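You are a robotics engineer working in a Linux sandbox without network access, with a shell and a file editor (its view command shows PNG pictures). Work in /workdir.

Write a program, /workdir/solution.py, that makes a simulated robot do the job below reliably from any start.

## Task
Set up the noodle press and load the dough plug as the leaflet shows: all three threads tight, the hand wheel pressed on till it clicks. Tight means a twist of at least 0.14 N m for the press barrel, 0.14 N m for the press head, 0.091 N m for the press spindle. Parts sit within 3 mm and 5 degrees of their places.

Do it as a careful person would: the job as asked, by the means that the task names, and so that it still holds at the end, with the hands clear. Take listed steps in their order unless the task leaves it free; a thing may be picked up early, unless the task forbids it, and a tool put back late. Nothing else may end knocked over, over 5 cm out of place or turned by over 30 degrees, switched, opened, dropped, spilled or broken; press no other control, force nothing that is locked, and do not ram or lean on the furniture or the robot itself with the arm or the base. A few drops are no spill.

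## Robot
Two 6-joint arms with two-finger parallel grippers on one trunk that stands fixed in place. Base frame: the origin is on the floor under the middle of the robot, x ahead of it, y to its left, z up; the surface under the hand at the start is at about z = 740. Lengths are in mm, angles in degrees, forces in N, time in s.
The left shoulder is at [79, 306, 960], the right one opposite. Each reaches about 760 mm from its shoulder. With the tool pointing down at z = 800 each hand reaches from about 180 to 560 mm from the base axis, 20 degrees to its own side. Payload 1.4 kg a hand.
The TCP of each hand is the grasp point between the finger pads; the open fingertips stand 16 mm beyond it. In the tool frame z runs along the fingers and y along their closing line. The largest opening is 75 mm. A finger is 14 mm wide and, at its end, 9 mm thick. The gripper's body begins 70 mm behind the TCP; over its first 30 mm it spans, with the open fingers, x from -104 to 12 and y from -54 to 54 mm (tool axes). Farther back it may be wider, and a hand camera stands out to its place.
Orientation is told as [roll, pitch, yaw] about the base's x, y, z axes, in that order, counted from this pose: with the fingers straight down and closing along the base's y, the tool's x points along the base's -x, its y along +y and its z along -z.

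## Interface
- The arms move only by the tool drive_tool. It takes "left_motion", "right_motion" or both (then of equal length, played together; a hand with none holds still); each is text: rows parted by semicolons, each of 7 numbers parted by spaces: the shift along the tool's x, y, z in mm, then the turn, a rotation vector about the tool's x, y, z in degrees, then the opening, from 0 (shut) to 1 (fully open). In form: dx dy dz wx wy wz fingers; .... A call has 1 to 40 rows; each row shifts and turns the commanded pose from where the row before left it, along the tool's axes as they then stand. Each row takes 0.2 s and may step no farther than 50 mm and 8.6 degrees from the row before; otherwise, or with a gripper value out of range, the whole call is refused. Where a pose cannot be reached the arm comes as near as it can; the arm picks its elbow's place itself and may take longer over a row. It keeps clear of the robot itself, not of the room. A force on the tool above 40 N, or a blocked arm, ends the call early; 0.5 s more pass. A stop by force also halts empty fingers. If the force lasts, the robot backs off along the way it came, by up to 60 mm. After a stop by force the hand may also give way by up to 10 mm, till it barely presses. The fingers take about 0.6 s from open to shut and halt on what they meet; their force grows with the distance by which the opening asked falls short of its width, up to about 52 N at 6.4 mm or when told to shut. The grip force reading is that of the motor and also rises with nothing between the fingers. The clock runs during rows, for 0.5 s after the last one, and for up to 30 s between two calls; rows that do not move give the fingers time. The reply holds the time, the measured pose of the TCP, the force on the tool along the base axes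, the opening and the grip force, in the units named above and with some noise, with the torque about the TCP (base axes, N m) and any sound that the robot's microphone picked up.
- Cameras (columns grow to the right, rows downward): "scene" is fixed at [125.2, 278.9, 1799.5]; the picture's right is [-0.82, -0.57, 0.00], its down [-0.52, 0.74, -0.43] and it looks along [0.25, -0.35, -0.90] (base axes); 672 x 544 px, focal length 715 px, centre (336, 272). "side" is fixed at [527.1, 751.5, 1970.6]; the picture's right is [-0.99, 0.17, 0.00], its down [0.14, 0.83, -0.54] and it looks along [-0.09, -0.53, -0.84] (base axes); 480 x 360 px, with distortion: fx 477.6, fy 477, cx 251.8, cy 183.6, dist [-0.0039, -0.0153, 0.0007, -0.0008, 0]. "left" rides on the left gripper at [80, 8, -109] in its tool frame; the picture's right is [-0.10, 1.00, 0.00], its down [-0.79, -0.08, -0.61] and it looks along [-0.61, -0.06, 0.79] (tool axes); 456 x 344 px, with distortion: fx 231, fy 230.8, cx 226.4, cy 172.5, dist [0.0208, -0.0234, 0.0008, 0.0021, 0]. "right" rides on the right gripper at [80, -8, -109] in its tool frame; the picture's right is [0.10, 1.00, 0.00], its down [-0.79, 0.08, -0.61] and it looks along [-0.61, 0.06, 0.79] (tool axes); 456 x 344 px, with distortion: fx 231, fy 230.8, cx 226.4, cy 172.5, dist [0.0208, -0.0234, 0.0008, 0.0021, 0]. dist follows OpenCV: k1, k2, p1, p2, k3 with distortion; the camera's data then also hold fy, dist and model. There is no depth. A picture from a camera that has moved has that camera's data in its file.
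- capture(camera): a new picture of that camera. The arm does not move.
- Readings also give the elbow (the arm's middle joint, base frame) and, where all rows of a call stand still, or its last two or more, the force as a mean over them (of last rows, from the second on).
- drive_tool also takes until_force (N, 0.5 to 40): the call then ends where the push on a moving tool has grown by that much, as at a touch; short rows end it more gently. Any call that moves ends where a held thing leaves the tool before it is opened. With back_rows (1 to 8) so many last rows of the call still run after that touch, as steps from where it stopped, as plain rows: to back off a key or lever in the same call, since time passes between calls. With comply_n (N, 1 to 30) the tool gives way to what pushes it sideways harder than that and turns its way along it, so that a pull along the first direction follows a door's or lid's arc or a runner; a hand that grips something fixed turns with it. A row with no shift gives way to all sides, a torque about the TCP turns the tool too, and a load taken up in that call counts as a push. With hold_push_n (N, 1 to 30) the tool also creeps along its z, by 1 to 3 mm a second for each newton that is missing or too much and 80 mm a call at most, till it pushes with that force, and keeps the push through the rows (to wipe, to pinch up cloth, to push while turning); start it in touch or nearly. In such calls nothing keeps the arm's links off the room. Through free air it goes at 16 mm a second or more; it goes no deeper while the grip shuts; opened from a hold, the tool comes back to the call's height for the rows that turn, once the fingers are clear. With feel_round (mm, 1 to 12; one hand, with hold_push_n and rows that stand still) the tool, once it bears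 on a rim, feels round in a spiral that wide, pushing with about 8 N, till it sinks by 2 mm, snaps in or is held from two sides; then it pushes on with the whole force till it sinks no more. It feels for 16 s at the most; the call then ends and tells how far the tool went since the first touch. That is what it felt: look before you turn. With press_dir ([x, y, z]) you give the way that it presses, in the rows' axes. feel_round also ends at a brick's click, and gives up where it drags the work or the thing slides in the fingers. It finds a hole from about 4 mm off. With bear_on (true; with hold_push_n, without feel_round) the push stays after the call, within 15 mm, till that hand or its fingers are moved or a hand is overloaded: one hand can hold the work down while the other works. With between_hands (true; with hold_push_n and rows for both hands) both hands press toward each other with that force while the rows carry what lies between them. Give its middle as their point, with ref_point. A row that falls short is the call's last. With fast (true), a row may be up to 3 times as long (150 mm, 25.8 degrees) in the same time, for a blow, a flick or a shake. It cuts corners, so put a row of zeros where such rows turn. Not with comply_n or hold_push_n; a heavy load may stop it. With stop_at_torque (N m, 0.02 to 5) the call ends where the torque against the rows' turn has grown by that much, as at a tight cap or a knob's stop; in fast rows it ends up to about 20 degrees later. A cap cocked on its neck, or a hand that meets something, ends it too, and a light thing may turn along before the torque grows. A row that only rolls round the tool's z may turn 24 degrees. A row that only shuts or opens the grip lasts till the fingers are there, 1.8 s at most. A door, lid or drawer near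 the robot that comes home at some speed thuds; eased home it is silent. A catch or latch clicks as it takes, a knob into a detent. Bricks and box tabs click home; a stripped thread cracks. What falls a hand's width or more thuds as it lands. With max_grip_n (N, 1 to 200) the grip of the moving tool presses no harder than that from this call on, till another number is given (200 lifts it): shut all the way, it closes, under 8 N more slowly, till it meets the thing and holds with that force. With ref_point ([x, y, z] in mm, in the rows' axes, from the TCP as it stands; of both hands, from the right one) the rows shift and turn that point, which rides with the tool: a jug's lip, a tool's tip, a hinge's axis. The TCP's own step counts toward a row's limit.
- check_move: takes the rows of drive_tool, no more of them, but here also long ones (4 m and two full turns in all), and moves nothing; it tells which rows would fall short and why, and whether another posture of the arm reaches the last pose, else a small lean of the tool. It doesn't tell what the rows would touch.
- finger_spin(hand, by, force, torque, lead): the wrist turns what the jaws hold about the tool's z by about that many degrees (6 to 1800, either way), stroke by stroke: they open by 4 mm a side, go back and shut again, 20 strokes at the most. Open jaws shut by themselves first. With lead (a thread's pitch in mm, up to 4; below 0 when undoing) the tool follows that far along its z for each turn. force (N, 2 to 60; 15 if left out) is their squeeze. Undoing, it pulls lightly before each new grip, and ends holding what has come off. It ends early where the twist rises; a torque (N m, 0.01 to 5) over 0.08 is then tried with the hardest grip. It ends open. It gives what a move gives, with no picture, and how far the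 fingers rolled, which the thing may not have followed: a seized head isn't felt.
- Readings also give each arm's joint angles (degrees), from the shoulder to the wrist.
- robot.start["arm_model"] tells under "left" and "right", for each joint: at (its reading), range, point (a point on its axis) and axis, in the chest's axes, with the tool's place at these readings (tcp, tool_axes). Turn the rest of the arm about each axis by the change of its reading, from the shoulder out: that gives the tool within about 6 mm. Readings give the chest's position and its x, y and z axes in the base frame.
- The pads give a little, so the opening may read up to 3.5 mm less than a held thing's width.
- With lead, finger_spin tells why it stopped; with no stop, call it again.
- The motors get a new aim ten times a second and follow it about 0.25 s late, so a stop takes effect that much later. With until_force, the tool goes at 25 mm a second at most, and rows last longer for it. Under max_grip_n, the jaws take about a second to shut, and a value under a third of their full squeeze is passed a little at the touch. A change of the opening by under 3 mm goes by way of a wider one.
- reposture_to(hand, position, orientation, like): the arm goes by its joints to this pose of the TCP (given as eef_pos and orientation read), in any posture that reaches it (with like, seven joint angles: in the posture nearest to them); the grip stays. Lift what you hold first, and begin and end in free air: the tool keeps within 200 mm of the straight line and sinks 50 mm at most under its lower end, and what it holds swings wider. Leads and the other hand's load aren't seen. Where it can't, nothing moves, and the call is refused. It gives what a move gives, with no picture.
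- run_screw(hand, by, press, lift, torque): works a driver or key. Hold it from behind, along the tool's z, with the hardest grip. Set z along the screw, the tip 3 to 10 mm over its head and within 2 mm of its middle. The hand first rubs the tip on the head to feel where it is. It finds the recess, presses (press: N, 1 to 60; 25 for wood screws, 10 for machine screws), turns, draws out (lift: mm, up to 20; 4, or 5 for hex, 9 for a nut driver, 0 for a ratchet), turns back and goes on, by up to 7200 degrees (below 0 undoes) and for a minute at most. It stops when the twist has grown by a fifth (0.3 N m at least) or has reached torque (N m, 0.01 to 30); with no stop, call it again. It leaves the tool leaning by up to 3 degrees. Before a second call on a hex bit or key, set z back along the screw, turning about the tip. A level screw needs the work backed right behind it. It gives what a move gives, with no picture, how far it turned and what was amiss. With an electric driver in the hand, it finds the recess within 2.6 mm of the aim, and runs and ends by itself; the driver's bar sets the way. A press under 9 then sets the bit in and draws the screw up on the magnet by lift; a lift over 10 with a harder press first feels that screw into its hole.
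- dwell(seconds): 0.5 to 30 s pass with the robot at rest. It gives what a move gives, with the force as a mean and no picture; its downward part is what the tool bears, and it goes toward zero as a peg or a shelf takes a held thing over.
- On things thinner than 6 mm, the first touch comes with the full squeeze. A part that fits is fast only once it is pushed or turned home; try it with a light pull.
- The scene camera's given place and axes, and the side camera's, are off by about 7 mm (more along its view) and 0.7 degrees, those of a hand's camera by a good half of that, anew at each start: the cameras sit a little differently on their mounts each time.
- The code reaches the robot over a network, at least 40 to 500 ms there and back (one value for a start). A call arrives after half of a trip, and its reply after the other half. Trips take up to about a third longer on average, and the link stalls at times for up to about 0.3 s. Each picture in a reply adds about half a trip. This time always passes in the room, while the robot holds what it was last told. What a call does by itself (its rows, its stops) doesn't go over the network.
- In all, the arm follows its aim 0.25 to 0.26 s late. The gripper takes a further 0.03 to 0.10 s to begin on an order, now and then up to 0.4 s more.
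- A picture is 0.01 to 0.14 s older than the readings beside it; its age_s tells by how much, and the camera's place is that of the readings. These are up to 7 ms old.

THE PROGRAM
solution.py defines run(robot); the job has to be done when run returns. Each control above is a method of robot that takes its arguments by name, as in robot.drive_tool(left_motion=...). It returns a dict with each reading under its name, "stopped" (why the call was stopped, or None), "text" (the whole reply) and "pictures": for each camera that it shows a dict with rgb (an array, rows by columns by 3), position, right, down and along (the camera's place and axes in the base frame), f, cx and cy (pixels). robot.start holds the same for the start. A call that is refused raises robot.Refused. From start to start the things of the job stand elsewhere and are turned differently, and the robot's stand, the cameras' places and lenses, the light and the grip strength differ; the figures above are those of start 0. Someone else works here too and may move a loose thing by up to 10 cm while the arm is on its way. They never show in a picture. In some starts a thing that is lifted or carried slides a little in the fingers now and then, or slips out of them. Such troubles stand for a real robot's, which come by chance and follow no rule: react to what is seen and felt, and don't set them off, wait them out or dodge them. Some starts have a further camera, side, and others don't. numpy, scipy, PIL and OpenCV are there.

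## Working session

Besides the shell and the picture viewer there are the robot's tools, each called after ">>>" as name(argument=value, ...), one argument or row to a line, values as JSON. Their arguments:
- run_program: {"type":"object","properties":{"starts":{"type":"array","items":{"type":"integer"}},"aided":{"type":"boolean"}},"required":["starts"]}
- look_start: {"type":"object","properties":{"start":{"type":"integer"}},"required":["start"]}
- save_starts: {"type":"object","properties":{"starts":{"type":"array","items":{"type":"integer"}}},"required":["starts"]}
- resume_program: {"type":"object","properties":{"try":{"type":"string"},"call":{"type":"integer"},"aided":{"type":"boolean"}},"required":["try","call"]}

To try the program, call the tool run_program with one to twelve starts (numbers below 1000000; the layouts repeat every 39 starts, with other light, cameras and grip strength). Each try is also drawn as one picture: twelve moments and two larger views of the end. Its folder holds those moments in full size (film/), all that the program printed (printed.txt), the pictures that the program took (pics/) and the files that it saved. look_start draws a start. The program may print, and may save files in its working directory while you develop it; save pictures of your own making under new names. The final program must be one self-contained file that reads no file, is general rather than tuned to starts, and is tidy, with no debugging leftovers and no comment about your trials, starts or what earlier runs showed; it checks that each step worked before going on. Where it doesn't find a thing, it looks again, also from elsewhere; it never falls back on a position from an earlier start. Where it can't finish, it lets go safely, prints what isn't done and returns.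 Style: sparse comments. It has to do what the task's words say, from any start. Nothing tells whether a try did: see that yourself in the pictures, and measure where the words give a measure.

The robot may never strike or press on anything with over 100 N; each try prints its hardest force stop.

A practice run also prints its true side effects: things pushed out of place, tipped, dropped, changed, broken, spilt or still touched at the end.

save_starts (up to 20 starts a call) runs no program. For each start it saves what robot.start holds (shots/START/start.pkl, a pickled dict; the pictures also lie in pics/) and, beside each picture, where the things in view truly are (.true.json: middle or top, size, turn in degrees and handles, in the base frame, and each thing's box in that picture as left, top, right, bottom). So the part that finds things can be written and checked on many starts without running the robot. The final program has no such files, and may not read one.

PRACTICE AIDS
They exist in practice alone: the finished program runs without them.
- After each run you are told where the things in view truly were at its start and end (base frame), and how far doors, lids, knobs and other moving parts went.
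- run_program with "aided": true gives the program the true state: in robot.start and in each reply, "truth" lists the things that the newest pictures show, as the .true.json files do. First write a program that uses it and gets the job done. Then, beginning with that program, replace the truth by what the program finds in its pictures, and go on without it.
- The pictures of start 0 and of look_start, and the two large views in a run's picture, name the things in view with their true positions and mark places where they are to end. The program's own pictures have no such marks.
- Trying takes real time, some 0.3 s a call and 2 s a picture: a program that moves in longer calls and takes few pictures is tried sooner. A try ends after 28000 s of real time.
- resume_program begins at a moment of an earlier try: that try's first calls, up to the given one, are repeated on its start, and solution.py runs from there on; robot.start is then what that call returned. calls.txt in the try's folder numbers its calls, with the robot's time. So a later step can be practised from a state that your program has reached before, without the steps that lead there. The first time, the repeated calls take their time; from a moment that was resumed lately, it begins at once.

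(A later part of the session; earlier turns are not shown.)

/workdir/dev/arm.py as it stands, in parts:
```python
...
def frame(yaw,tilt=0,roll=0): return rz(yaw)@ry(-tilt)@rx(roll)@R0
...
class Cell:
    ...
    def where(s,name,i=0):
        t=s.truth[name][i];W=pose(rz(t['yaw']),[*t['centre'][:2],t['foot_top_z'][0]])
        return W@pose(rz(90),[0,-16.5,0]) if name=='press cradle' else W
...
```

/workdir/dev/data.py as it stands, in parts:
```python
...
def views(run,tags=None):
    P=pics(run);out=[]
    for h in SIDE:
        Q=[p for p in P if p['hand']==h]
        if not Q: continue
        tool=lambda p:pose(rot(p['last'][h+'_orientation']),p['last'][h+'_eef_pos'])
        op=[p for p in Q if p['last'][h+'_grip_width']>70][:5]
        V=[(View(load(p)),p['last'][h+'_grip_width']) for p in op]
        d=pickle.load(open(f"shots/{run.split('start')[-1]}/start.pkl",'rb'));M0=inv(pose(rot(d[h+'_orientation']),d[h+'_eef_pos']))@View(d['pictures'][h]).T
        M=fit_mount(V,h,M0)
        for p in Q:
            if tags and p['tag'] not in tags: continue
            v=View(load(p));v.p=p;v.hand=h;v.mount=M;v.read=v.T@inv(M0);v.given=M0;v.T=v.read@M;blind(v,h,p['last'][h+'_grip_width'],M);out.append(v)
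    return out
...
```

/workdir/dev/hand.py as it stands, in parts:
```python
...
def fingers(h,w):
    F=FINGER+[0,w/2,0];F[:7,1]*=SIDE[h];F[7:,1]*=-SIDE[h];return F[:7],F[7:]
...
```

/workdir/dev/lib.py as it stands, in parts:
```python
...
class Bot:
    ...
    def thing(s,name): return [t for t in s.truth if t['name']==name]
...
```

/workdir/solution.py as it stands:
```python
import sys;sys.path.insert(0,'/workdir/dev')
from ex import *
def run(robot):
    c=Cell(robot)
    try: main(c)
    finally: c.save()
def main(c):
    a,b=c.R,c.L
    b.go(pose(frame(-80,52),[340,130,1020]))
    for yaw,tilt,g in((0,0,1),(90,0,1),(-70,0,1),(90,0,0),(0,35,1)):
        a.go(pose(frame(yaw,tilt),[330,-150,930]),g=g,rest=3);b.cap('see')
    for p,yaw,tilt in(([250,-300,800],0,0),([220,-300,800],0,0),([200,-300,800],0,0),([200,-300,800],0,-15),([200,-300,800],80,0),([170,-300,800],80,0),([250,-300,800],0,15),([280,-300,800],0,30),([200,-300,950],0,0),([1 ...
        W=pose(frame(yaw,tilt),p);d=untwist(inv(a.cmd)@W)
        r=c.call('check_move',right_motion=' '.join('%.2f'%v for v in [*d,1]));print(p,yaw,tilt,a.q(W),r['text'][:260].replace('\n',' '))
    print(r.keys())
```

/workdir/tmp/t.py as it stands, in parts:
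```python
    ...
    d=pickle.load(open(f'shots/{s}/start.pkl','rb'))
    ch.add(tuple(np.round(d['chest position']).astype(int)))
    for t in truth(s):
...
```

View /workdir/tmp/m1.png

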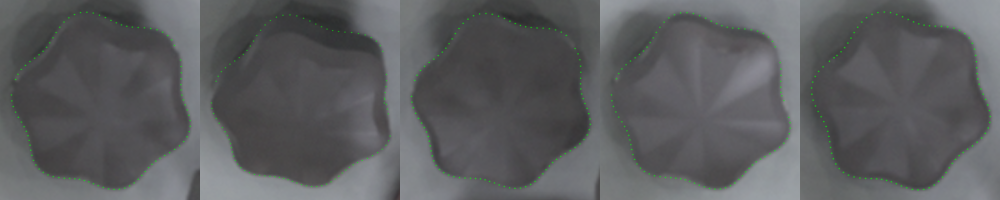

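```bash
mkdir -p /workdir/src && cd /workdir/src && cat > a_geometry.py <<'E'
"""Sets up the noodle press and loads the dough plug, guided by the two hand cameras.

Poses are 4x4 matrices in the base frame. Lengths are in mm, angles in degrees.
"""
import itertools
import math
from dataclasses import dataclass

import cv2
import numpy as np
from scipy.signal import fftconvolve
from scipy.sparse.csgraph import dijkstra

TABLE = 740.0


class Trouble(Exception):
    """A step did not work out."""


# Geometry

def shift(x=0.0, y=0.0, z=0.0):
    return np.array([[1.0, 0, 0, x], [0, 1, 0, y], [0, 0, 1, z], [0, 0, 0, 1]])


def cos_sin(angle):
    return math.cos(math.radians(angle)), math.sin(math.radians(angle))


def rx(angle):
    c, s = cos_sin(angle)
    return np.array([[1.0, 0, 0, 0], [0, c, -s, 0], [0, s, c, 0], [0, 0, 0, 1]])


def ry(angle):
    c, s = cos_sin(angle)
    return np.array([[c, 0, s, 0], [0, 1.0, 0, 0], [-s, 0, c, 0], [0, 0, 0, 1]])


def rz(angle):
    c, s = cos_sin(angle)
    return np.array([[c, -s, 0, 0], [s, c, 0, 0], [0, 0, 1.0, 0], [0, 0, 0, 1]])


def pose(axes, origin):
    result = shift(*origin)
    result[:3, :3] = axes
    return result


def inv(a):
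    return pose(a[:3, :3].T, -a[:3, :3].T @ a[:3, 3])


def apply(a, points):
    return np.asarray(points) @ a[:3, :3].T + a[:3, 3]


def twist(step):
    """The pose given by a shift and a rotation vector."""
    return pose(cv2.Rodrigues(np.radians(np.asarray(step[3:], float)))[0], step[:3])


def untwist(a):
    return np.concatenate([a[:3, 3], np.degrees(cv2.Rodrigues(a[:3, :3])[0].ravel())])


def blend(a, b, share):
    return a @ twist(share * untwist(inv(a) @ b))


def norm(v):
    return np.linalg.norm(v, axis=-1)


def unit(v):
    return v / (norm(v)[..., None] + 1e-12)


def angle_of(x, y):
    return math.degrees(math.atan2(y, x))


def heading(a):
    return angle_of(a[0, 0], a[1, 0])


def lean(a):
    return angle_of(a[2, 2], norm(a[:2, 2]))


def upright(a):
    return shift(*a[:3, 3]) @ rz(heading(a))


def apart(a, b):
    return norm(a[:2, 3] - b[:2, 3])


def circle(radius, count, phase=0.0):
    angles = np.radians(phase + np.arange(count) * 360 / count)
    return np.c_[radius * np.cos(angles), radius * np.sin(angles)]


def hand(yaw, tilt=0.0, roll=0.0):
    """Fingers down, then tilted so that they point a little toward yaw."""
    return rz(yaw) @ ry(-tilt) @ rx(roll) @ ry(180)


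E
cat > b_shapes.py <<'E'
# Shapes

SOFT = "soft"


class Shape:
    """Turned bodies (x, y, profile) and flat slabs (outline, bottom, top).

    A profile runs up the outside and down the inside as (r, z); a SOFT corner shows no edge.
    """

    def __init__(self, bodies, slabs=(), posts=(), period=0):
        self.period = period
        self.slabs = [(np.array(outline, float), low, high) for outline, low, high in slabs]
        self.cones = np.array([[x, y, *a[:2], *b[:2]]
                               for x, y, profile in bodies for a, b in zip(profile, profile[1:])], float)
        rows = []
        for x, y, profile in bodies:
            for r, z in (corner for corner in profile if len(corner) == 2 and corner[0] > 0):
                rows += [[x + r * c, y + r * s, z, -s, c, 0, 0, 0, 0]
                         for c, s in circle(1, int(np.clip(r * 2.5, 16, 130)), 1)]
        for outline, low, high in self.slabs:
            for a, b in zip(outline, np.roll(outline, -1, 0)):
                count, (c, s) = int(norm(b - a) / 3) + 1, unit(b - a)
                for x, y in a + (b - a) * (np.arange(count)[:, None] + 0.5) / count:
                    rows += [[x, y, high, c, s, 0, -s, c, 0], [x, y, low, c, s, 0, s, -c, 0]]
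        self.points, self.tangents, self.facing = np.hsplit(np.array(rows), 3)
        rising = self.cones[self.cones[:, 5] > self.cones[:, 3]]
        self.flanks = np.array([[*cone, (i + 0.5) / count, side] for cone in rising
                                for count in [int((cone[5] - cone[3]) / 2)]
                                for i in range(count) for side in (1, -1)])
        self.posts = np.array([[x, y, max(r0, r1), z0, z1] for x, y, r0, z0, r1, z1 in rising] + list(posts))
        self.height = self.posts[:, 4].max()
        self.radius = (norm(self.posts[:, :2]) + self.posts[:, 2]).max()
        self.hull = np.array([[x + u, y + v, z, 0] for x, y, r, *levels in self.posts
                              for u, v in circle(r, int(r / 4) + 3) for z in levels])

    def edges(self, eye):
        """Points and tangents of the corners and of the outline as seen from the eye."""
        x, y, r0, z0, r1, z1, share, side = self.flanks.T
        r, z = r0 + (r1 - r0) * share, z0 + (z1 - z0) * share
        graze = (r + (r1 - r0) / (z1 - z0) * (eye[2] - z)) / np.hypot(eye[0] - x, eye[1] - y)
        a = np.arctan2(eye[1] - y, eye[0] - x) + side * np.arccos(np.clip(graze, -1, 1))
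        points = np.c_[x + r * np.cos(a), y + r * np.sin(a), z]
        tangents = unit(np.c_[(r1 - r0) * np.cos(a), (r1 - r0) * np.sin(a), z1 - z0])
        shown = np.r_[((eye - self.points) * self.facing).sum(1) >= 0, abs(graze) < 0.9]
        return np.vstack([self.points, points])[shown], np.vstack([self.tangents, tangents])[shown]

    def hides(self, points, eye, near=0.6):
        """Which of the points the shape hides from the eye."""
        rays = unit(eye - points)
        x, y, r0, z0, r1, z1 = self.cones.T
        px, py, pz = points[:, :1] - x, points[:, 1:2] - y, points[:, 2:]
        dx, dy, dz = np.hsplit(rays, 3)
        flat = z0 == z1
        slope = (r1 - r0) / np.where(flat, 1, z1 - z0)
        r = r0 + slope * (pz - z0)
        a, b = dx * dx + dy * dy - (slope * dz) ** 2, px * dx + py * dy - r * slope * dz
        with np.errstate(all="ignore"):
            root = np.sqrt(b * b - a * (px * px + py * py - r * r))
            t = (z0 - pz) / dz
            r = np.hypot(px + t * dx, py + t * dy)
            hit = flat & (t > near) & ((r - r0) * (r - r1) <= 0)
            for t in ((root - b) / a, (-root - b) / a):
                hit |= ~flat & (t > near) & ((pz + t * dz - z0) * (pz + t * dz - z1) <= 0)
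            hit = hit.any(1)
            for outline, _, high in self.slabs:
                t = (high - points[:, 2]) / rays[:, 2]
                p = (points + t[:, None] * rays)[:, None, :2] - outline
                e = np.roll(outline, -1, 0) - outline
                crossed = (p[..., 1] * (p[..., 1] - e[:, 1]) < 0) & (p[..., 0] < e[:, 0] * p[..., 1] / e[:, 1])
                hit |= (t > near) & (crossed.sum(1) % 2 == 1)
        return hit


def turned(*profile):
    return Shape([(0, 0, profile)])


def box(x0, x1, half):
    return np.array([[x0, -half], [x1, -half], [x1, half], [x0, half]], float)


SOCKETS = circle(66, 3)
RACK_HOLES = np.array([[-75, 0], [-25, 0], [25, 0], [75, 0]])
SHAPES = {
    "foot": Shape(
        [(0, 0, [(85, 0, SOFT), (85, 12), (83, 14, SOFT), (36, 14, SOFT), (36, 18), (32.5, 18),
                 (32.5, 14, SOFT), (0, 14)])]
        + [(x, y, [(11.7, 14), (11.7, 32), (7.8, 32, SOFT), (6.3, 30.6), (6.3, 14, SOFT)]) for x, y in SOCKETS],
        period=120),
    "dish": turned((31, 0), (45.5, 27.7), (28, 5.4), (0, 5.4)),
    "leg": turned((6, 0), (6, 76), (4.4, 76, SOFT), (4.4, 83, SOFT), (2, 89), (0, 89)),
    "cradle": Shape(
        [(0, 0, [(30, 0), (30, 8), (24.8, 8, SOFT), (24.8, 17), (21.5, 17), (21.5, 7.5, SOFT), (16.8, 7.5),
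                 (16.8, 0, SOFT)])]
        + [(x, y, [(12, 0), (12, 8), (4.9, 8), (4.9, 0, SOFT)]) for x, y in SOCKETS],
        [(box(28, 58, 8) @ rz(angle)[:2, :2], 0, 8) for angle in (0, 120, 240)],
        [(x, y, 11, 0, 8) for x, y in circle(42, 3)], period=120),
    "die": turned((20, 0, SOFT), (21, 1), (21, 17), (20, 18, SOFT), (0, 18)),
    "barrel": turned((29, 0), (29, 15), (24.5, 15), (24.5, 77), (21.6, 77), (21.6, 5, SOFT)),
    "plug": turned((17, 0, SOFT), (19, 4), (19, 36), (15, 40), (0, 40)),
    "piston": turned((21, 0), (21, 11), (9, 11), (9, 28.5), (0, 30)),
    "head": turned((29, 0), (29, 24.2), (11, 24.2), (11, 34), (6.4, 34), (5.1, 32.5), (5.1, 20, SOFT)),
    "spindle": turned((4.6, 0), (4.6, 29, SOFT), (13, 29), (13, 43), (4.45, 43), (4.45, 51, SOFT), (3.2, 55),
                      (0, 55)),
    "wheel": Shape(
        [(0, 0, [(10, 0, SOFT), (10, 14, SOFT)])],
        [(circle(1, 48) * (26.3 - 2 * np.cos(np.arange(48) * np.pi / 4))[:, None], 14.15, 22.55)],
        [(0, 0, 28, 14, 27)], period=60),
    "rack": Shape(
        [(x, y, [(6.5, 20, SOFT), (7, 26)]) for x, y in RACK_HOLES], [(box(-100.5, 100.5, 30.3), 0, 26)],
        [(x, 0, 32, 0, 26) for x in range(-72, 73, 24)] + [(x, y, 9, 0, 26) for x, y in box(-93, 93, 23)],
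        period=180),
    "saucer": turned((30, 0, SOFT), (50, 14), (32, 4, SOFT), (0, 4)),
}


E
cat > c_vision.py <<'E'
# Vision

FINGER_CORNERS = np.array([
    [[-43.8, 2.1, -30.1], [-8.75, 0.2, 10.45], [4.55, 0.8, 16.35], [7.4, 2.6, 12.8], [8.15, 7.05, -15.05],
     [7.6, 22.95, -51.55], [3.95, 25.65, -69.25]],
    [[-53.8, 1.85, -42.25], [-6.9, -0.85, 11.9], [4.7, 0.05, 16.0], [7.8, 1.35, 12.2], [8.05, 5.95, -14.6],
     [8.25, 23.2, -56.2], [6.65, 24.55, -64.75]]])
PALM_CORNERS = np.array([[12, -56, -62], [12, 56, -62], [30, 45, -92], [30, -45, -92]])


class Fingers:
    """The outline of the fingers in their hand's picture, in the tool frame."""

    def __init__(self, side, width):
        self.corners = (FINGER_CORNERS + [0, width / 2, 0]) * [[[1, side, 1]], [[1, -side, 1]]]
        self.rows = np.array([[*point, *unit(b - a)] for finger in self.corners
                              for a, b, count in zip(finger, finger[1:], (22, 7, 2, 10, 30, 12))
                              for point in a + (b - a) * np.linspace(0.1, 0.9, count)[:, None]])

    def edges(self, _eye):
        return self.rows[:, :3], self.rows[:, 3:]

    def hides(self, points, _eye):
        return np.zeros(len(points), bool)


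@dataclass
class Fit:
    """A shape's pose in the camera frame, how sure it is, and how much of the outline was met."""
    pose: np.ndarray
    information: np.ndarray
    quality: float = 0.0
    count: int = 0


def camera_pose(picture):
    u, _, vt = np.linalg.svd(np.c_[picture["right"], picture["down"], picture["along"]])
    return pose(u @ vt, picture["position"])


def certainty(*spreads):
    return np.diag(1 / np.array(spreads, float) ** 2)


class View:
    """One picture of a hand camera."""

    def __init__(self, arm, picture):
        self.arm, self.rgb = arm, picture["rgb"]
        self.joints = inverse(arm.side, camera_pose(picture) @ inv(arm.given_mount))
        self.fingers = Fingers(arm.side, arm.read("grip_width"))
        self.focal = np.array([picture["f"], picture.get("fy", picture["f"])])
        self.centre = np.array([picture["cx"], picture["cy"]])
        self.distortion = np.array(picture.get("dist", np.zeros(5)), float)
        self.size = np.array(self.rgb.shape[1::-1])
        self.image = cv2.GaussianBlur(np.sqrt(self.rgb.astype(np.float32) + 8) * 20, (0, 0), 0.6)
        self.mask_fingers()

    @property
    def pose(self):
        return self.arm.tool(self.joints) @ self.arm.mount

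    def mask_fingers(self):
        mask = np.zeros(self.rgb.shape[:2], np.uint8)
        *fingers, palm = [self.project(apply(inv(self.arm.mount), corners))
                          for corners in (*self.fingers.corners, PALM_CORNERS)]
        for outline in [np.vstack([f, [[f[-1, 0], len(mask)], [f[0, 0], len(mask)]]]) for f in fingers] + [palm]:
            cv2.fillPoly(mask, [np.round(outline).astype(np.int32)], 1)
        self.mask = cv2.dilate(mask, np.ones((5, 5), np.uint8))

    def project(self, points):
        p = points[..., :2] / np.maximum(points[..., 2:], 1)
        r = np.minimum((p * p).sum(-1, keepdims=True), 2.5)
        k1, k2, p1, p2, k3 = self.distortion[:5]
        p = p * (1 + r * (k1 + r * (k2 + r * k3))) + 2 * p[..., :1] * p[..., 1:] * [p1, p2] + (r + 2 * p * p) * [p2, p1]
        return p * self.focal + self.centre

    def outline(self, shape, at, others=()):
        """The visible edge points of a shape at a pose in the camera frame, their pixels and normals."""
        eye = inv(at)[:3, 3]
        points, tangents = shape.edges(eye)
        seen = apply(at, points)
        pixels = self.project(seen)
        shown = ((pixels > 3) & (pixels < self.size - 4)).all(1) & (seen[:, 2] > 20)
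        if shape is not self.fingers:
            u, v = np.round(pixels[shown]).astype(int).T
            shown[shown] = (self.mask[v, u] == 0) | (apply(self.arm.mount, seen[shown])[:, 0] > 11)
        shown[shown] = ~shape.hides(points[shown], eye)
        for other, place in others:
            back = inv(place)
            shown[shown] = ~other.hides(apply(back, seen[shown]), back[:3, 3], 1.5)
        along = self.project(seen[shown] + 0.1 * tangents[shown] @ at[:3, :3].T) - pixels[shown]
        return points[shown], pixels[shown], unit(along)[:, ::-1] * [1, -1]

    def crossings(self, pixels, normals, reach):
        """Offsets and strengths of the picture's edges along the normals."""
        steps = np.arange(-reach - 1, reach + 1.1, 0.5)
        line, along = pixels[:, None] + steps[:, None] * normals[:, None], normals[:, None, ::-1] * [1, -1]
        colours = sum(cv2.remap(self.image, np.float32(line + k * along), None, cv2.INTER_CUBIC,
                                borderMode=cv2.BORDER_REPLICATE) for k in (-1.2, 0, 1.2)) / 3
        change = norm(colours[:, 2:] - colours[:, :-2])
        before, here, after = change[:, :-2], change[:, 1:-1], change[:, 2:]
        peak = (here > before) & (here >= after)
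        offsets = steps[2:-2] + 0.25 * peak * (before - after) / np.where(peak, before - 2 * here + after, -1)
        return offsets, peak * here ** 2 / (here ** 2 + 25) * np.sqrt(here / (here + 20))

    def fit(self, shape, expected, prior, others=(), start=None, widths=(3, 2, 1.3, 0.9, 0.7)):
        """Moves a shape's outline onto the edges of the picture."""
        at = expected if start is None else start
        for width in widths:
            points, pixels, normals = self.outline(shape, at, others)
            if len(points) < 8:
                return Fit(expected, np.zeros((6, 6)))
            offsets, strengths = self.crossings(pixels, normals, int(2.5 * width + 1.5))
            seen = apply(at, points)
            slopes = np.stack([((self.project(seen + 0.1 * axis) - pixels) * normals).sum(1) * 10
                               for axis in at[:3, :3].T], 1)
            jacobian = np.c_[slopes, np.radians(np.cross(points, slopes))]
            pull, step = prior @ untwist(inv(expected) @ at), np.zeros(6)
            for _ in range(5):
                likely = strengths * np.exp(-0.5 * ((offsets - (jacobian @ step)[:, None]) / width) ** 2)
                total = likely.sum(1) + 1e-12
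                met = total / (total + 0.08)
                weighted = jacobian.T * met / max(width, 1) ** 2
                information = weighted @ jacobian
                step = np.linalg.solve(information + prior, weighted @ ((likely * offsets).sum(1) / total) - pull)
            at = at @ twist(step)
        return Fit(at, information, met.mean(), len(points))


class Chart:
    """A top view of part of the table, merged from pictures at any height above it."""
    CELL = 2.0

    def __init__(self, views, low, high):
        self.views, self.layers = views, {}
        self.grid = np.stack(np.meshgrid(*[np.arange(a, b, self.CELL) for a, b in zip(low, high)]), -1)

    def layer(self, height):
        """Edges (as complex numbers of twice their angle), colours and how well each cell was seen."""
        if height not in self.layers:
            edges, colours, total = 0, 0, 1e-6
            for view in self.views:
                back = inv(view.pose)
                seen = self.grid @ back[:3, :2].T + apply(back, [0, 0, TABLE + height])
                pixels = np.float32(view.project(seen))
                image = cv2.remap(view.image, pixels, None, cv2.INTER_LINEAR, borderMode=cv2.BORDER_REPLICATE)
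                shown = cv2.erode(cv2.remap(1 - view.mask, pixels, None, cv2.INTER_NEAREST), np.ones((3, 3)))
                weight = np.float32(shown * (seen[..., 2] > 20) * (300 / norm(seen)) ** 4)
                slope = (cv2.Sobel(image, -1, 1, 0) + 1j * cv2.Sobel(image, -1, 0, 1)) / 8
                edge = (slope * slope).sum(2)
                edges = edges + weight * edge / (abs(edge) + 3 * np.sqrt(abs(edge)) + 6)
                colours = colours + weight[..., None] * 2 * np.log(image / view.arm.table_colour)
                total = total + weight
            self.layers[height] = edges / total, colours / total[..., None], total
        return self.layers[height]

    def gather(self, values, points, weights):
        """For each cell, the weighted sum of the values at these offsets from it."""
        cells = np.round(np.asarray(points) / self.CELL).astype(int)
        half = abs(cells).max()
        kernel = np.zeros((2 * half + 1, 2 * half + 1), np.result_type(weights, np.float32))
        np.add.at(kernel, (half - cells[:, 1], half - cells[:, 0]), weights)
        return fftconvolve(values, kernel, "same").real

    def peaks(self, score, count, spacing):
        found, score = [], score.copy()
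        for _ in range(count):
            cell = np.unravel_index(score.argmax(), score.shape)
            found.append(cell)
            score[norm(self.grid - self.grid[cell]) < spacing] = -np.inf
        return found


E
cat > d_arm.py <<'E'
# Arms

JOINT_LOW = np.array([-146, -86, 22, -86, 4, -116])
JOINT_HIGH = np.array([171, 116, 158, 86, 176, 116])
BIAS_LIMIT = np.array([2.0, 2.5, 2.5, 5, 5, 5])
ERROR_SPREAD = np.array([1, 1, 1, 2, 2, 4, 0.6, 0.6, 0.6, 6, 6, 4, 0.7, 0.7, 0.4, 0.6, 0.6, 0.6, 0.12, 0.12, 0.12])
FULL_OPENING = 75.0


def forward(side, q):
    return (shift(60, 300 * side, 960) @ rz(-side * q[0]) @ shift(20) @ ry(q[1]) @ shift(z=264) @ ry(q[2])
            @ shift(-60, 0, 245) @ ry(q[3]) @ shift(z=74.25) @ rx(side * (90 - q[4])) @ rz(-side * q[5])
            @ shift(44, 0, 166.05))


def inverse(side, tool):
    x, y, z = apply(tool, [-44, 0, -166.05]) - [60, 300 * side, 960]
    swing = angle_of(x, y)
    rest = rz(-swing) @ tool
    pitch = angle_of(rest[2, 2], rest[0, 2]) % 360
    rest = ry(-pitch) @ rest
    bend = angle_of(rest[2, 2], -rest[1, 2])
    c, s = cos_sin(pitch)
    out, up, upper, fore = math.hypot(x, y) - 20 - 74.25 * s, z - 74.25 * c, 264, math.hypot(245, 60)
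    cosine = (out ** 2 + up ** 2 - upper ** 2 - fore ** 2) / (2 * upper * fore)
    if abs(cosine) > 1:
        return None
    elbow = math.acos(cosine)
    q1 = angle_of(up, out) - angle_of(upper + fore * cosine, fore * math.sin(elbow))
    q2 = math.degrees(elbow) + angle_of(245, 60)
    return np.array([-side * swing, q1, q2, pitch - q1 - q2, 90 - side * bend, -side * heading(rx(-bend) @ rest)])


def hand_spheres(opening):
    """The gripper, its camera and the wrist as spheres (x, y, z, radius) in the tool frame."""
    spheres = []
    for z in (16, 6, -6, -20, -36, -54, -70):
        back = np.interp(z, [-55, -30, 16], [-92, -43, -7])
        thickness = np.interp(z, [-55, -15, 16], [26, 13, 9])
        spheres += [(x, side * (opening / 2 + y), z, 0) for x in np.linspace(back, 8, int((8 - back) / 14) + 2)
                    for y in (0, thickness) for side in (1, -1)]
    spheres += [(x, y, -84, 14) for x in np.linspace(-88, -2, 6) for y in np.linspace(-40, 40, 5)]
    spheres += [(-44, 0, -130, 38), (-44, 0, -175, 45), (-100, 0, -166, 45), (80, 0, -109, 22), (45, 0, -112, 14)]
    return np.array(spheres, float)


class Link:
    """The robot and its latest readings."""

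    def __init__(self, robot):
        self.robot, self.latest = robot, robot.start

    def call(self, name, **arguments):
        try:
            reply = getattr(self.robot, name)(**arguments)
        except self.robot.Refused as refusal:
            raise Trouble(f"the robot refused a move: {refusal}") from refusal
        if "left_eef_pos" in reply:
            self.latest = reply
        return reply


class Arm:
    """One arm with a model of how far its tool truly lies from where the motors read it."""

    def __init__(self, link, name):
        self.link, self.name, self.side = link, name, 1 if name == "left" else -1
        self.base = shift(60, 300 * self.side)
        self.command, self.bias, self.opening = self.reading(), np.zeros(6), self.read("grip_width")
        picture = link.latest["pictures"].get(name) or link.call("capture", camera=name)["pictures"][name]
        self.given_mount = self.finger_mount = inv(self.reading()) @ camera_pose(picture)
        self.table_colour = np.ones(3)
        self.set_errors(np.zeros(len(ERROR_SPREAD)))
        self.aim = self.joints()

    def read(self, key):
        return np.array(self.link.latest[f"{self.name}_{key}"], float)

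    def reading(self):
        roll, pitch, yaw = self.read("orientation")
        return shift(*self.read("eef_pos")) @ rz(yaw) @ ry(pitch) @ rx(roll) @ ry(180)

    def joints(self):
        return inverse(self.side, self.reading())

    def set_errors(self, errors):
        """Joint offsets, sag, the offset of the arm's base and that of the camera."""
        self.errors = errors
        middle = shift(350, 50 * self.side, 800)
        self.stand = middle @ twist(errors[9:15]) @ inv(middle)
        self.mount = self.finger_mount @ twist(errors[15:])

    def offsets(self, q):
        load = np.sin(np.radians(np.cumsum(q[1:4]) - [0, 14, 0])) - [0.6, 1, 0]
        upper, fore, wrist = (self.errors[6:9] + [0.3, 0.3, 0.4]) * load
        return self.errors[:6] + [0, upper + fore, fore, wrist, 0, 0]

    def tool(self, q=None):
        """The true pose of the tool at these joint readings, or now."""
        q = self.joints() if q is None else q
        return self.stand @ forward(self.side, q + self.offsets(q))

    def solve(self, tool, reserve=0):
        """The joint readings at which the tool truly has this pose, or None."""
        true = inverse(self.side, inv(self.stand) @ tool)
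        if true is None:
            return None
        q = true - self.offsets(true - self.offsets(true))
        return q if (q > JOINT_LOW + reserve).all() and (q < JOINT_HIGH - reserve).all() else None

    def bearing(self, place):
        return angle_of(*(place - self.base)[:2, 3])

    def look(self):
        return View(self, self.link.call("capture", camera=self.name)["pictures"][self.name])

    def fit_mount(self, views):
        """Finds how the camera sits on the hand from the fingers' outline."""
        at, prior, widths = inv(self.given_mount), certainty(3.5, 2.5, 4.5, 0.35, 0.35, 0.35), (7, 5, 4, 3, 2, 1.3, 1)
        for view in views:
            fit = view.fit(view.fingers, at, prior, widths=(*widths, 0.8))
            at, prior, widths = fit.pose, prior + fit.information, (1.3, 1)
        self.finger_mount = inv(at)
        self.set_errors(self.errors)
        for view in views:
            view.mask_fingers()

    def calibrate(self, sightings, place):
        """Fits the errors to sightings (view, fit) of one upright thing. Gives its place and the misfits."""
        def misfits(x):
            self.set_errors(x[:-3])
            there = place @ shift(*x[-3:-1]) @ rz(x[-1])
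            return np.array([untwist(inv(view.pose @ fit.pose) @ there) for view, fit in sightings])

        noise = np.diag([0.3, 0.3, 0.3, 0.02, 0.02, 0.02])
        weights = np.array([fit.information @ np.linalg.inv(np.eye(6) + noise @ fit.information)
                            for _, fit in sightings])
        x, prior = np.r_[self.errors, 0, 0, 0], certainty(*ERROR_SPREAD, 50, 50, 50)
        for tolerance in (1000, 200, 50, 12, 12, 12):
            errors = misfits(x)
            slopes = np.stack([(misfits(x + 0.01 * step) - errors) * 100 for step in np.eye(len(x))], 2)
            scores = np.einsum("ni,nij,nj->n", errors, weights, errors)
            weighted = np.einsum("nik,nij,n->nkj", slopes, weights, 1 / (1 + scores / tolerance))
            x = x - np.linalg.solve(prior + (weighted @ slopes).sum(0),
                                    prior @ x + np.einsum("nkj,nj->k", weighted, errors))
        self.set_errors(x[:-3])
        return place @ shift(*x[-3:-1]) @ rz(x[-1]), scores

    def play(self, rows, opening=None, **options):
        """Sends the arm through rows of joint readings. Gives the reason if it was stopped."""
        self.opening = min(self.opening if opening is None else opening, FULL_OPENING)
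        for first in range(0, len(rows), 40):
            steps = []
            for q in rows[first:first + 40]:
                steps.append(np.round(untwist(inv(self.command) @ forward(self.side, q + self.bias)), 3))
                self.command, self.aim = self.command @ twist(steps[-1]), q
            text = ";".join(" ".join(f"{v:.3f}" for v in (*step, self.opening / FULL_OPENING)) for step in steps)
            reply = self.link.call("drive_tool", **{f"{self.name}_motion": text}, **options)
            if reply["stopped"]:
                self.command, self.aim, self.bias = self.reading(), self.joints(), np.zeros(6)
                return reply["stopped"]
        return None

    def paced(self, path, pace):
        """Rows along a path of joint readings, about pace mm apart, easing in and out."""
        tools = [forward(self.side, q) for q in path]
        steps = np.array([untwist(inv(a) @ b) for a, b in zip(tools, tools[1:])])
        way = np.r_[0, np.cumsum(np.maximum(norm(steps[:, :3]) / pace, norm(steps[:, 3:]) / 7.5) + 1e-9)]
        rows = np.arange(int(way[-1]) + 3)
        marks = np.cumsum(np.minimum(1, np.minimum(rows + 0.8, rows[::-1] + 0.3) / 2))
        return list(np.stack([np.interp(marks / marks[-1] * way[-1], way, joint) for joint in np.array(path).T], 1))

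    def line(self, start, goal):
        path = [self.solve(blend(start, goal, share), -2) for share in np.linspace(0, 1, 9)]
        if any(q is None for q in path):
            raise Trouble("a move is out of reach")
        return path

    def glide(self, goal, pace=15, **options):
        """Moves the tool along a straight line."""
        return self.play(self.paced(self.line(self.tool(self.aim), goal), pace), **options)

    def settle(self, tolerance=0.5):
        """Trims the command, within bounds, till the tool rests where it was sent. Gives what is left."""
        for attempt in range(7):
            left = untwist(inv(self.tool()) @ self.tool(self.aim))
            miss = max(norm(left[:3]), norm(left[3:]))
            if miss < tolerance or attempt == 6:
                return miss
            self.bias = np.clip(self.bias + 0.9 * (self.aim - self.joints()), -BIAS_LIMIT, BIAS_LIMIT)
            self.play([self.aim])

    def grip(self, opening, rows=1, **options):
        self.play([self.aim] * rows, opening, **options)


E
```

```text
(no output)
```

```bash
cd /workdir/src && cat > e_scene.py <<'E'
# The scene

TRAVEL_MARGIN = 22.0
LEAFLET_HALF_WIDTH, LEAFLET_HEIGHT, LEAFLET_LEAN = 210.0, 265.0, 36.0
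ROBOT_POSTS = np.array([[60, 300, 55, 800, 1250], [60, -300, 55, 800, 1250], [0, 0, 80, 800, 1600]], float)


class Thing:
    def __init__(self, kind, place):
        self.kind, self.shape, self.place = kind, SHAPES[kind], place


class Scene:
    """What is known to stand on the table. Till that is charted, all of its first 110 mm count as taken."""

    def __init__(self):
        self.things, self.leaflet, self.charted = [], shift(480, 0, TABLE), False

    def gauge(self, opening, load=None, skip=(), floor=TABLE - 5):
        """A function that tells how far the hand at a pose, and its load (shape, hold), stay from everything."""
        spheres = hand_spheres(opening)
        if load:
            spheres = np.vstack([spheres, np.c_[apply(load[1], load[0].hull[:, :3]), load[0].hull[:, 3]]])
        posts = [ROBOT_POSTS]
        for thing in (thing for thing in self.things if thing not in skip):
            x, y, r, low, high = thing.shape.posts.T
            bottoms = apply(thing.place, np.c_[x, y, low])
            posts.append(np.c_[bottoms[:, :2], r, bottoms[:, 2], bottoms[:, 2] + high - low])
        px, py, radii, low, high = np.vstack(posts).T
        floor = floor if self.charted else TABLE + 95
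        half_width = LEAFLET_HALF_WIDTH + (0 if self.charted else 80)
        to_leaflet, (c, s) = inv(self.leaflet), cos_sin(LEAFLET_LEAN)

        def gap(tool):
            centres = apply(tool, spheres[:, :3])
            x, y, z = np.hsplit(centres, 3)
            radial, axial = np.hypot(x - px, y - py) - radii, np.maximum(low - z, z - high)
            to_posts = np.where((radial > 0) & (axial > 0), np.hypot(radial, axial), np.maximum(radial, axial))
            u, v, w = apply(to_leaflet, centres).T
            to_board = np.max([w * s - u * c, abs(v) - half_width, w - LEAFLET_HEIGHT], 0)
            to_platform = np.maximum(centres[:, 0] - 135, centres[:, 2] - 890)
            return (np.min([to_posts.min(1), to_board, to_platform, centres[:, 2] - floor], 0) - spheres[:, 3]).min()

        return gap


def route(arm, start, goal, gap):
    """Joint readings from start to goal, between which the arm can move straight in its joints."""
    ends = [arm.tool(start), arm.tool(goal)]
    end_gaps = [gap(end) - 1.5 for end in ends]

    def is_clear(q):
        tool = arm.tool(q)
        return gap(tool) > min(TRAVEL_MARGIN, *(room + 0.15 * norm(tool[:3, 3] - end[:3, 3])
                                                for room, end in zip(end_gaps, ends)))

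    detours = [q + [0, -back, fold, back - fold + pitch, 0, 0] for q in (start, (start + goal) / 2, goal)
               for back in (0, 7, 15, 25, 40, 55) for fold in (-40, -22, -10, 0, 12, 28) for pitch in (0, -25)]
    nodes = np.array([start, goal] + [q for q in detours if (q > JOINT_LOW).all() and (q < JOINT_HIGH).all()
                                      and is_clear(q)])
    lengths = norm((nodes[:, None] - nodes) * [7, 7, 6, 4, 3, 2])
    costs, checked = lengths + 60, set()
    for _ in range(1500):
        before = dijkstra(costs, indices=1, return_predecessors=True)[1]
        if before[0] < 0:
            break
        path = [0]
        while path[-1] != 1:
            path.append(before[path[-1]])
        for a, b in (edge for edge in zip(path, path[1:]) if edge not in checked):
            shares = sorted(np.linspace(0, 1, int(lengths[a, b] / 14) + 3)[1:-1], key=lambda share: abs(share - 0.5))
            if not all(is_clear(nodes[a] + share * (nodes[b] - nodes[a])) for share in shares):
                costs[a, b] = costs[b, a] = 0
                break
            checked.add((a, b))
        else:
            return nodes[path]
    raise Trouble("there is no free way")


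E
cat > g_job.py <<'E'
class Job:
    def __init__(self, robot):
        self.link, self.scene = Link(robot), Scene()
        self.arms = [Arm(self.link, "right"), Arm(self.link, "left")]
        self.views, self.foot = [], None

    def travel(self, arm, goal, opening=None, load=None):
        gap = self.scene.gauge(max(arm.opening, opening or 0), load, floor=TABLE + 15)
        stops = route(arm, arm.aim, goal, gap)
        arm.bias = np.zeros(6)
        rows = [row for a, b in zip(stops, stops[1:]) for row in arm.paced(np.linspace(a, b, 9), 40)]
        stopped = arm.play(rows, opening)
        if stopped:
            raise Trouble(f"the {arm.name} arm was stopped: {stopped}")

    def park(self, arm):
        self.travel(arm, arm.solve(arm.base @ rz(55 * arm.side) @ shift(280, 0, 980) @ hand(0)))

    def viewpoints(self, arm, spot, count):
        gap, found = self.scene.gauge(FULL_OPENING), []
        for distance in range(230, 600, 35):
            for yaw, tilt in itertools.product(range(-90, 91, 15), (-10, 0, 12, 24, 36)):
                tool = (shift(*spot[:3, 3]) @ hand(arm.bearing(spot) + yaw, tilt)
                        @ shift(0.38 * distance - 80, 0, 109 - 0.925 * distance))
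                q = arm.solve(tool, 3)
                if q is not None and gap(tool) > 15:
                    found.append(q)
            if len(found) > 4 * count:
                break
        chosen = found[:1]
        while len(chosen) < min(count, len(found)):
            chosen.append(max(found, key=lambda q: norm((q - chosen) * [2, 2, 2, 1, 1, 1]).min()))
        return sorted(chosen, key=lambda q: q[5])

    def survey(self, arm):
        views = []
        for radius, height, tilt, bearings in ((250, 960, -15, (35, -10, -55)), (380, 900, 0, (-55, -25, 5, 35))):
            for bearing in bearings:
                self.travel(arm, arm.solve(arm.base @ rz(bearing * arm.side) @ shift(radius, 0, height) @ hand(0, tilt)))
                views.append(arm.look())
        arm.fit_mount(views)
        colours = Chart(views, (320, 250 * arm.side - 200), (480, 250 * arm.side + 200)).layer(0)[1]
        arm.table_colour = arm.table_colour * np.exp(np.median(colours, (0, 1)) / 2)
        return views

    def red_disc(self, views):
        chart = Chart(views, (100, -500), (750, 400))
        colours = chart.layer(14)[1]
        red = np.float32(colours[..., 0] - colours[..., 1:].mean(2) > 0.6)
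        disc = np.vstack([circle(r, r) for r in range(10, 85, 8)])
        share = chart.gather(red, disc, 1 / len(disc))
        best = share > share.max() - 0.02
        return shift(*chart.grid[best].mean(0), TABLE) if share.max() > 0.6 else None

    def sight_foot(self, view):
        place = self.red_disc([view])
        if place is None:
            return None
        shape, prior = SHAPES["foot"], certainty(15, 15, 15, 4, 4, 30)
        fits = [view.fit(shape, inv(view.pose) @ place @ rz(yaw), prior, widths=(7, 5, 4, 3, 2, 1.3, 0.9, 0.7))
                for yaw in range(0, 120, 15)]
        return max(fits, key=lambda fit: fit.quality)

    def calibrate(self, arm):
        views = self.survey(arm)
        spot = self.red_disc(views)
        for q in self.viewpoints(arm, spot, 9):
            self.travel(arm, q)
            views.append(arm.look())
        self.views += views


def run(robot):
    job = Job(robot)
    KEEP["job"] = job
    for arm in job.arms[::-1]:
        job.park(arm)
    for arm in job.arms:
        job.calibrate(arm)
        job.park(arm)
    rng = np.random.default_rng(int(job.link.latest["t"] * 1000))
    arm, probes = job.arms[0], []
    job.travel(job.arms[1], job.arms[1].solve(job.arms[1].base @ rz(55) @ shift(280, 0, 980) @ hand(0)))
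    while len(probes) < 60:
        p = [rng.uniform(150, 330), rng.uniform(-650, 150), rng.uniform(760, 1010)]
        tool = shift(*p) @ hand(arm.bearing(shift(*p)) + rng.uniform(-100, 100), rng.uniform(-20, 45))
        q = inverse(-1, tool)
        if q is None or (q < JOINT_LOW).any() or (q > JOINT_HIGH + [0, 0, 15, 0, 0, 0]).any():
            continue
        reply = job.link.call("check_move", right_motion=" ".join("%.2f" % v for v in [*untwist(inv(arm.command) @ tool), 1]))
        probes.append((tool, q, reply["text"]))
    KEEP["probes"] = probes
E
cat > ../dev/hook.py <<'E'


# ---- development hook (not part of the final program) ----
import pickle, traceback, time
np.set_printoptions(suppress=True, precision=2, linewidth=200)
KEEP = {}
class Logged:
    def __init__(s, robot):
        s.robot, s.start, s.Refused, s.log = robot, robot.start, robot.Refused, []
        s.note('start', {}, robot.start)
    def note(s, name, k, r):
        s.log.append(dict(name=name, k=k, r={**r, 'pictures': {c: {a: b for a, b in p.items() if a != 'rgb' or name == 'start' and c in ('left', 'right')} for c, p in r.get('pictures', {}).items()}}))
    def __getattr__(s, name):
        def f(**k):
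            r = getattr(s.robot, name)(**k); s.note(name, k, r); return r
        return f
_run = run
def run(robot):
    L = KEEP['robot'] = Logged(robot); t0 = time.process_time()
    try: _run(L)
    except Exception: print(traceback.format_exc()[-1200:])
    finally:
        pickle.dump(L.log, open('log.pkl', 'wb'))
        pickle.dump({k: v for k, v in KEEP.items() if k not in ('robot', 'job')}, open('keep.pkl', 'wb'))
        print('cpu %.0f calls %d' % (time.process_time() - t0, len(L.log)))
E
cat > ../build.py <<'E'
import glob,sys
src=''.join(open(f).read() for f in sorted(glob.glob('/workdir/src/*.py')))
open('/workdir/press.py','w').write(src)
open('/workdir/solution.py','w').write(src+''.join(open('/workdir/dev/%s.py'%n).read() for n in sys.argv[1:]))
E
cat > ../dev/fake.py <<'E'
"""Kinematic stand-in for dry runs: exact arm, pictures from the saved start."""
import pickle,numpy as np
from scipy.spatial.transform import Rotation as Ro
class Fake:
    class Refused(Exception): pass
    def __init__(s,P,st):
        s.P=P;s.start=pickle.load(open(f'/workdir/shots/{st}/start.pkl','rb'));s.r={k:v for k,v in s.start.items() if k!='pictures'};s.T={};s.M={};s.n=0
        for h in('left','right'):
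            a,b,c=s.r[h+'_orientation'];s.T[h]=P.shift(*s.r[h+'_eef_pos'])@P.rz(c)@P.ry(b)@P.rx(a)@P.ry(180);s.M[h]=P.inv(s.T[h])@P.camera_pose(s.start['pictures'][h])
    def drive_tool(s,**k):
        s.r=dict(s.r);s.n+=1
        for h in s.T:
            for row in k.get(h+'_motion','').split(';'):
                if not row: continue
                v=np.array(row.split(),float);assert np.linalg.norm(v[:3])<=50 and np.linalg.norm(v[3:6])<=8.6 and 0<=v[6]<=1,v
                s.T[h]=s.T[h]@s.P.twist(v[:6]);s.r['t']+=.2;s.r[h+'_grip_width']=75*v[6]
            s.r[h+'_eef_pos']=s.T[h][:3,3];s.r[h+'_orientation']=Ro.from_matrix((s.T[h]@s.P.ry(180))[:3,:3]).as_euler('xyz',degrees=True)
        s.r['t']+=.8;return s.r
    def capture(s,camera):
        C=s.T[camera]@s.M[camera]
        return {'pictures':{camera:{**s.start['pictures'][camera],'position':C[:3,3],'right':C[:3,0],'down':C[:3,1],'along':C[:3,2]}}}
    def check_move(s,**k): return {'text':''}
E
cd /workdir; python build.py hook; cat > tmp/t.py <<'E'
import sys,time;sys.path[:0]=['/workdir','/workdir/dev']
import solution as P,fake,numpy as np
for spot in((270,-226),(523,49),(523,-226),(300,0)):
    P.Job.red_disc=lambda s,v:P.shift(*spot,740)
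    f=fake.Fake(P,3);t=time.time();P._run(f);print(spot,f.r['t'],f.n,time.time()-t,len(P.KEEP['job'].views))
E
cd tmp; python t.py
```

```text
(270, -226) 96.0000000000005 37 3.9738736152648926 32
(523, 49) 90.80000000000042 37 2.6676533222198486 32
(523, -226) 93.00000000000045 37 1.966810941696167 32
(300, 0) 96.4000000000005 37 2.6270227432250977 32
```

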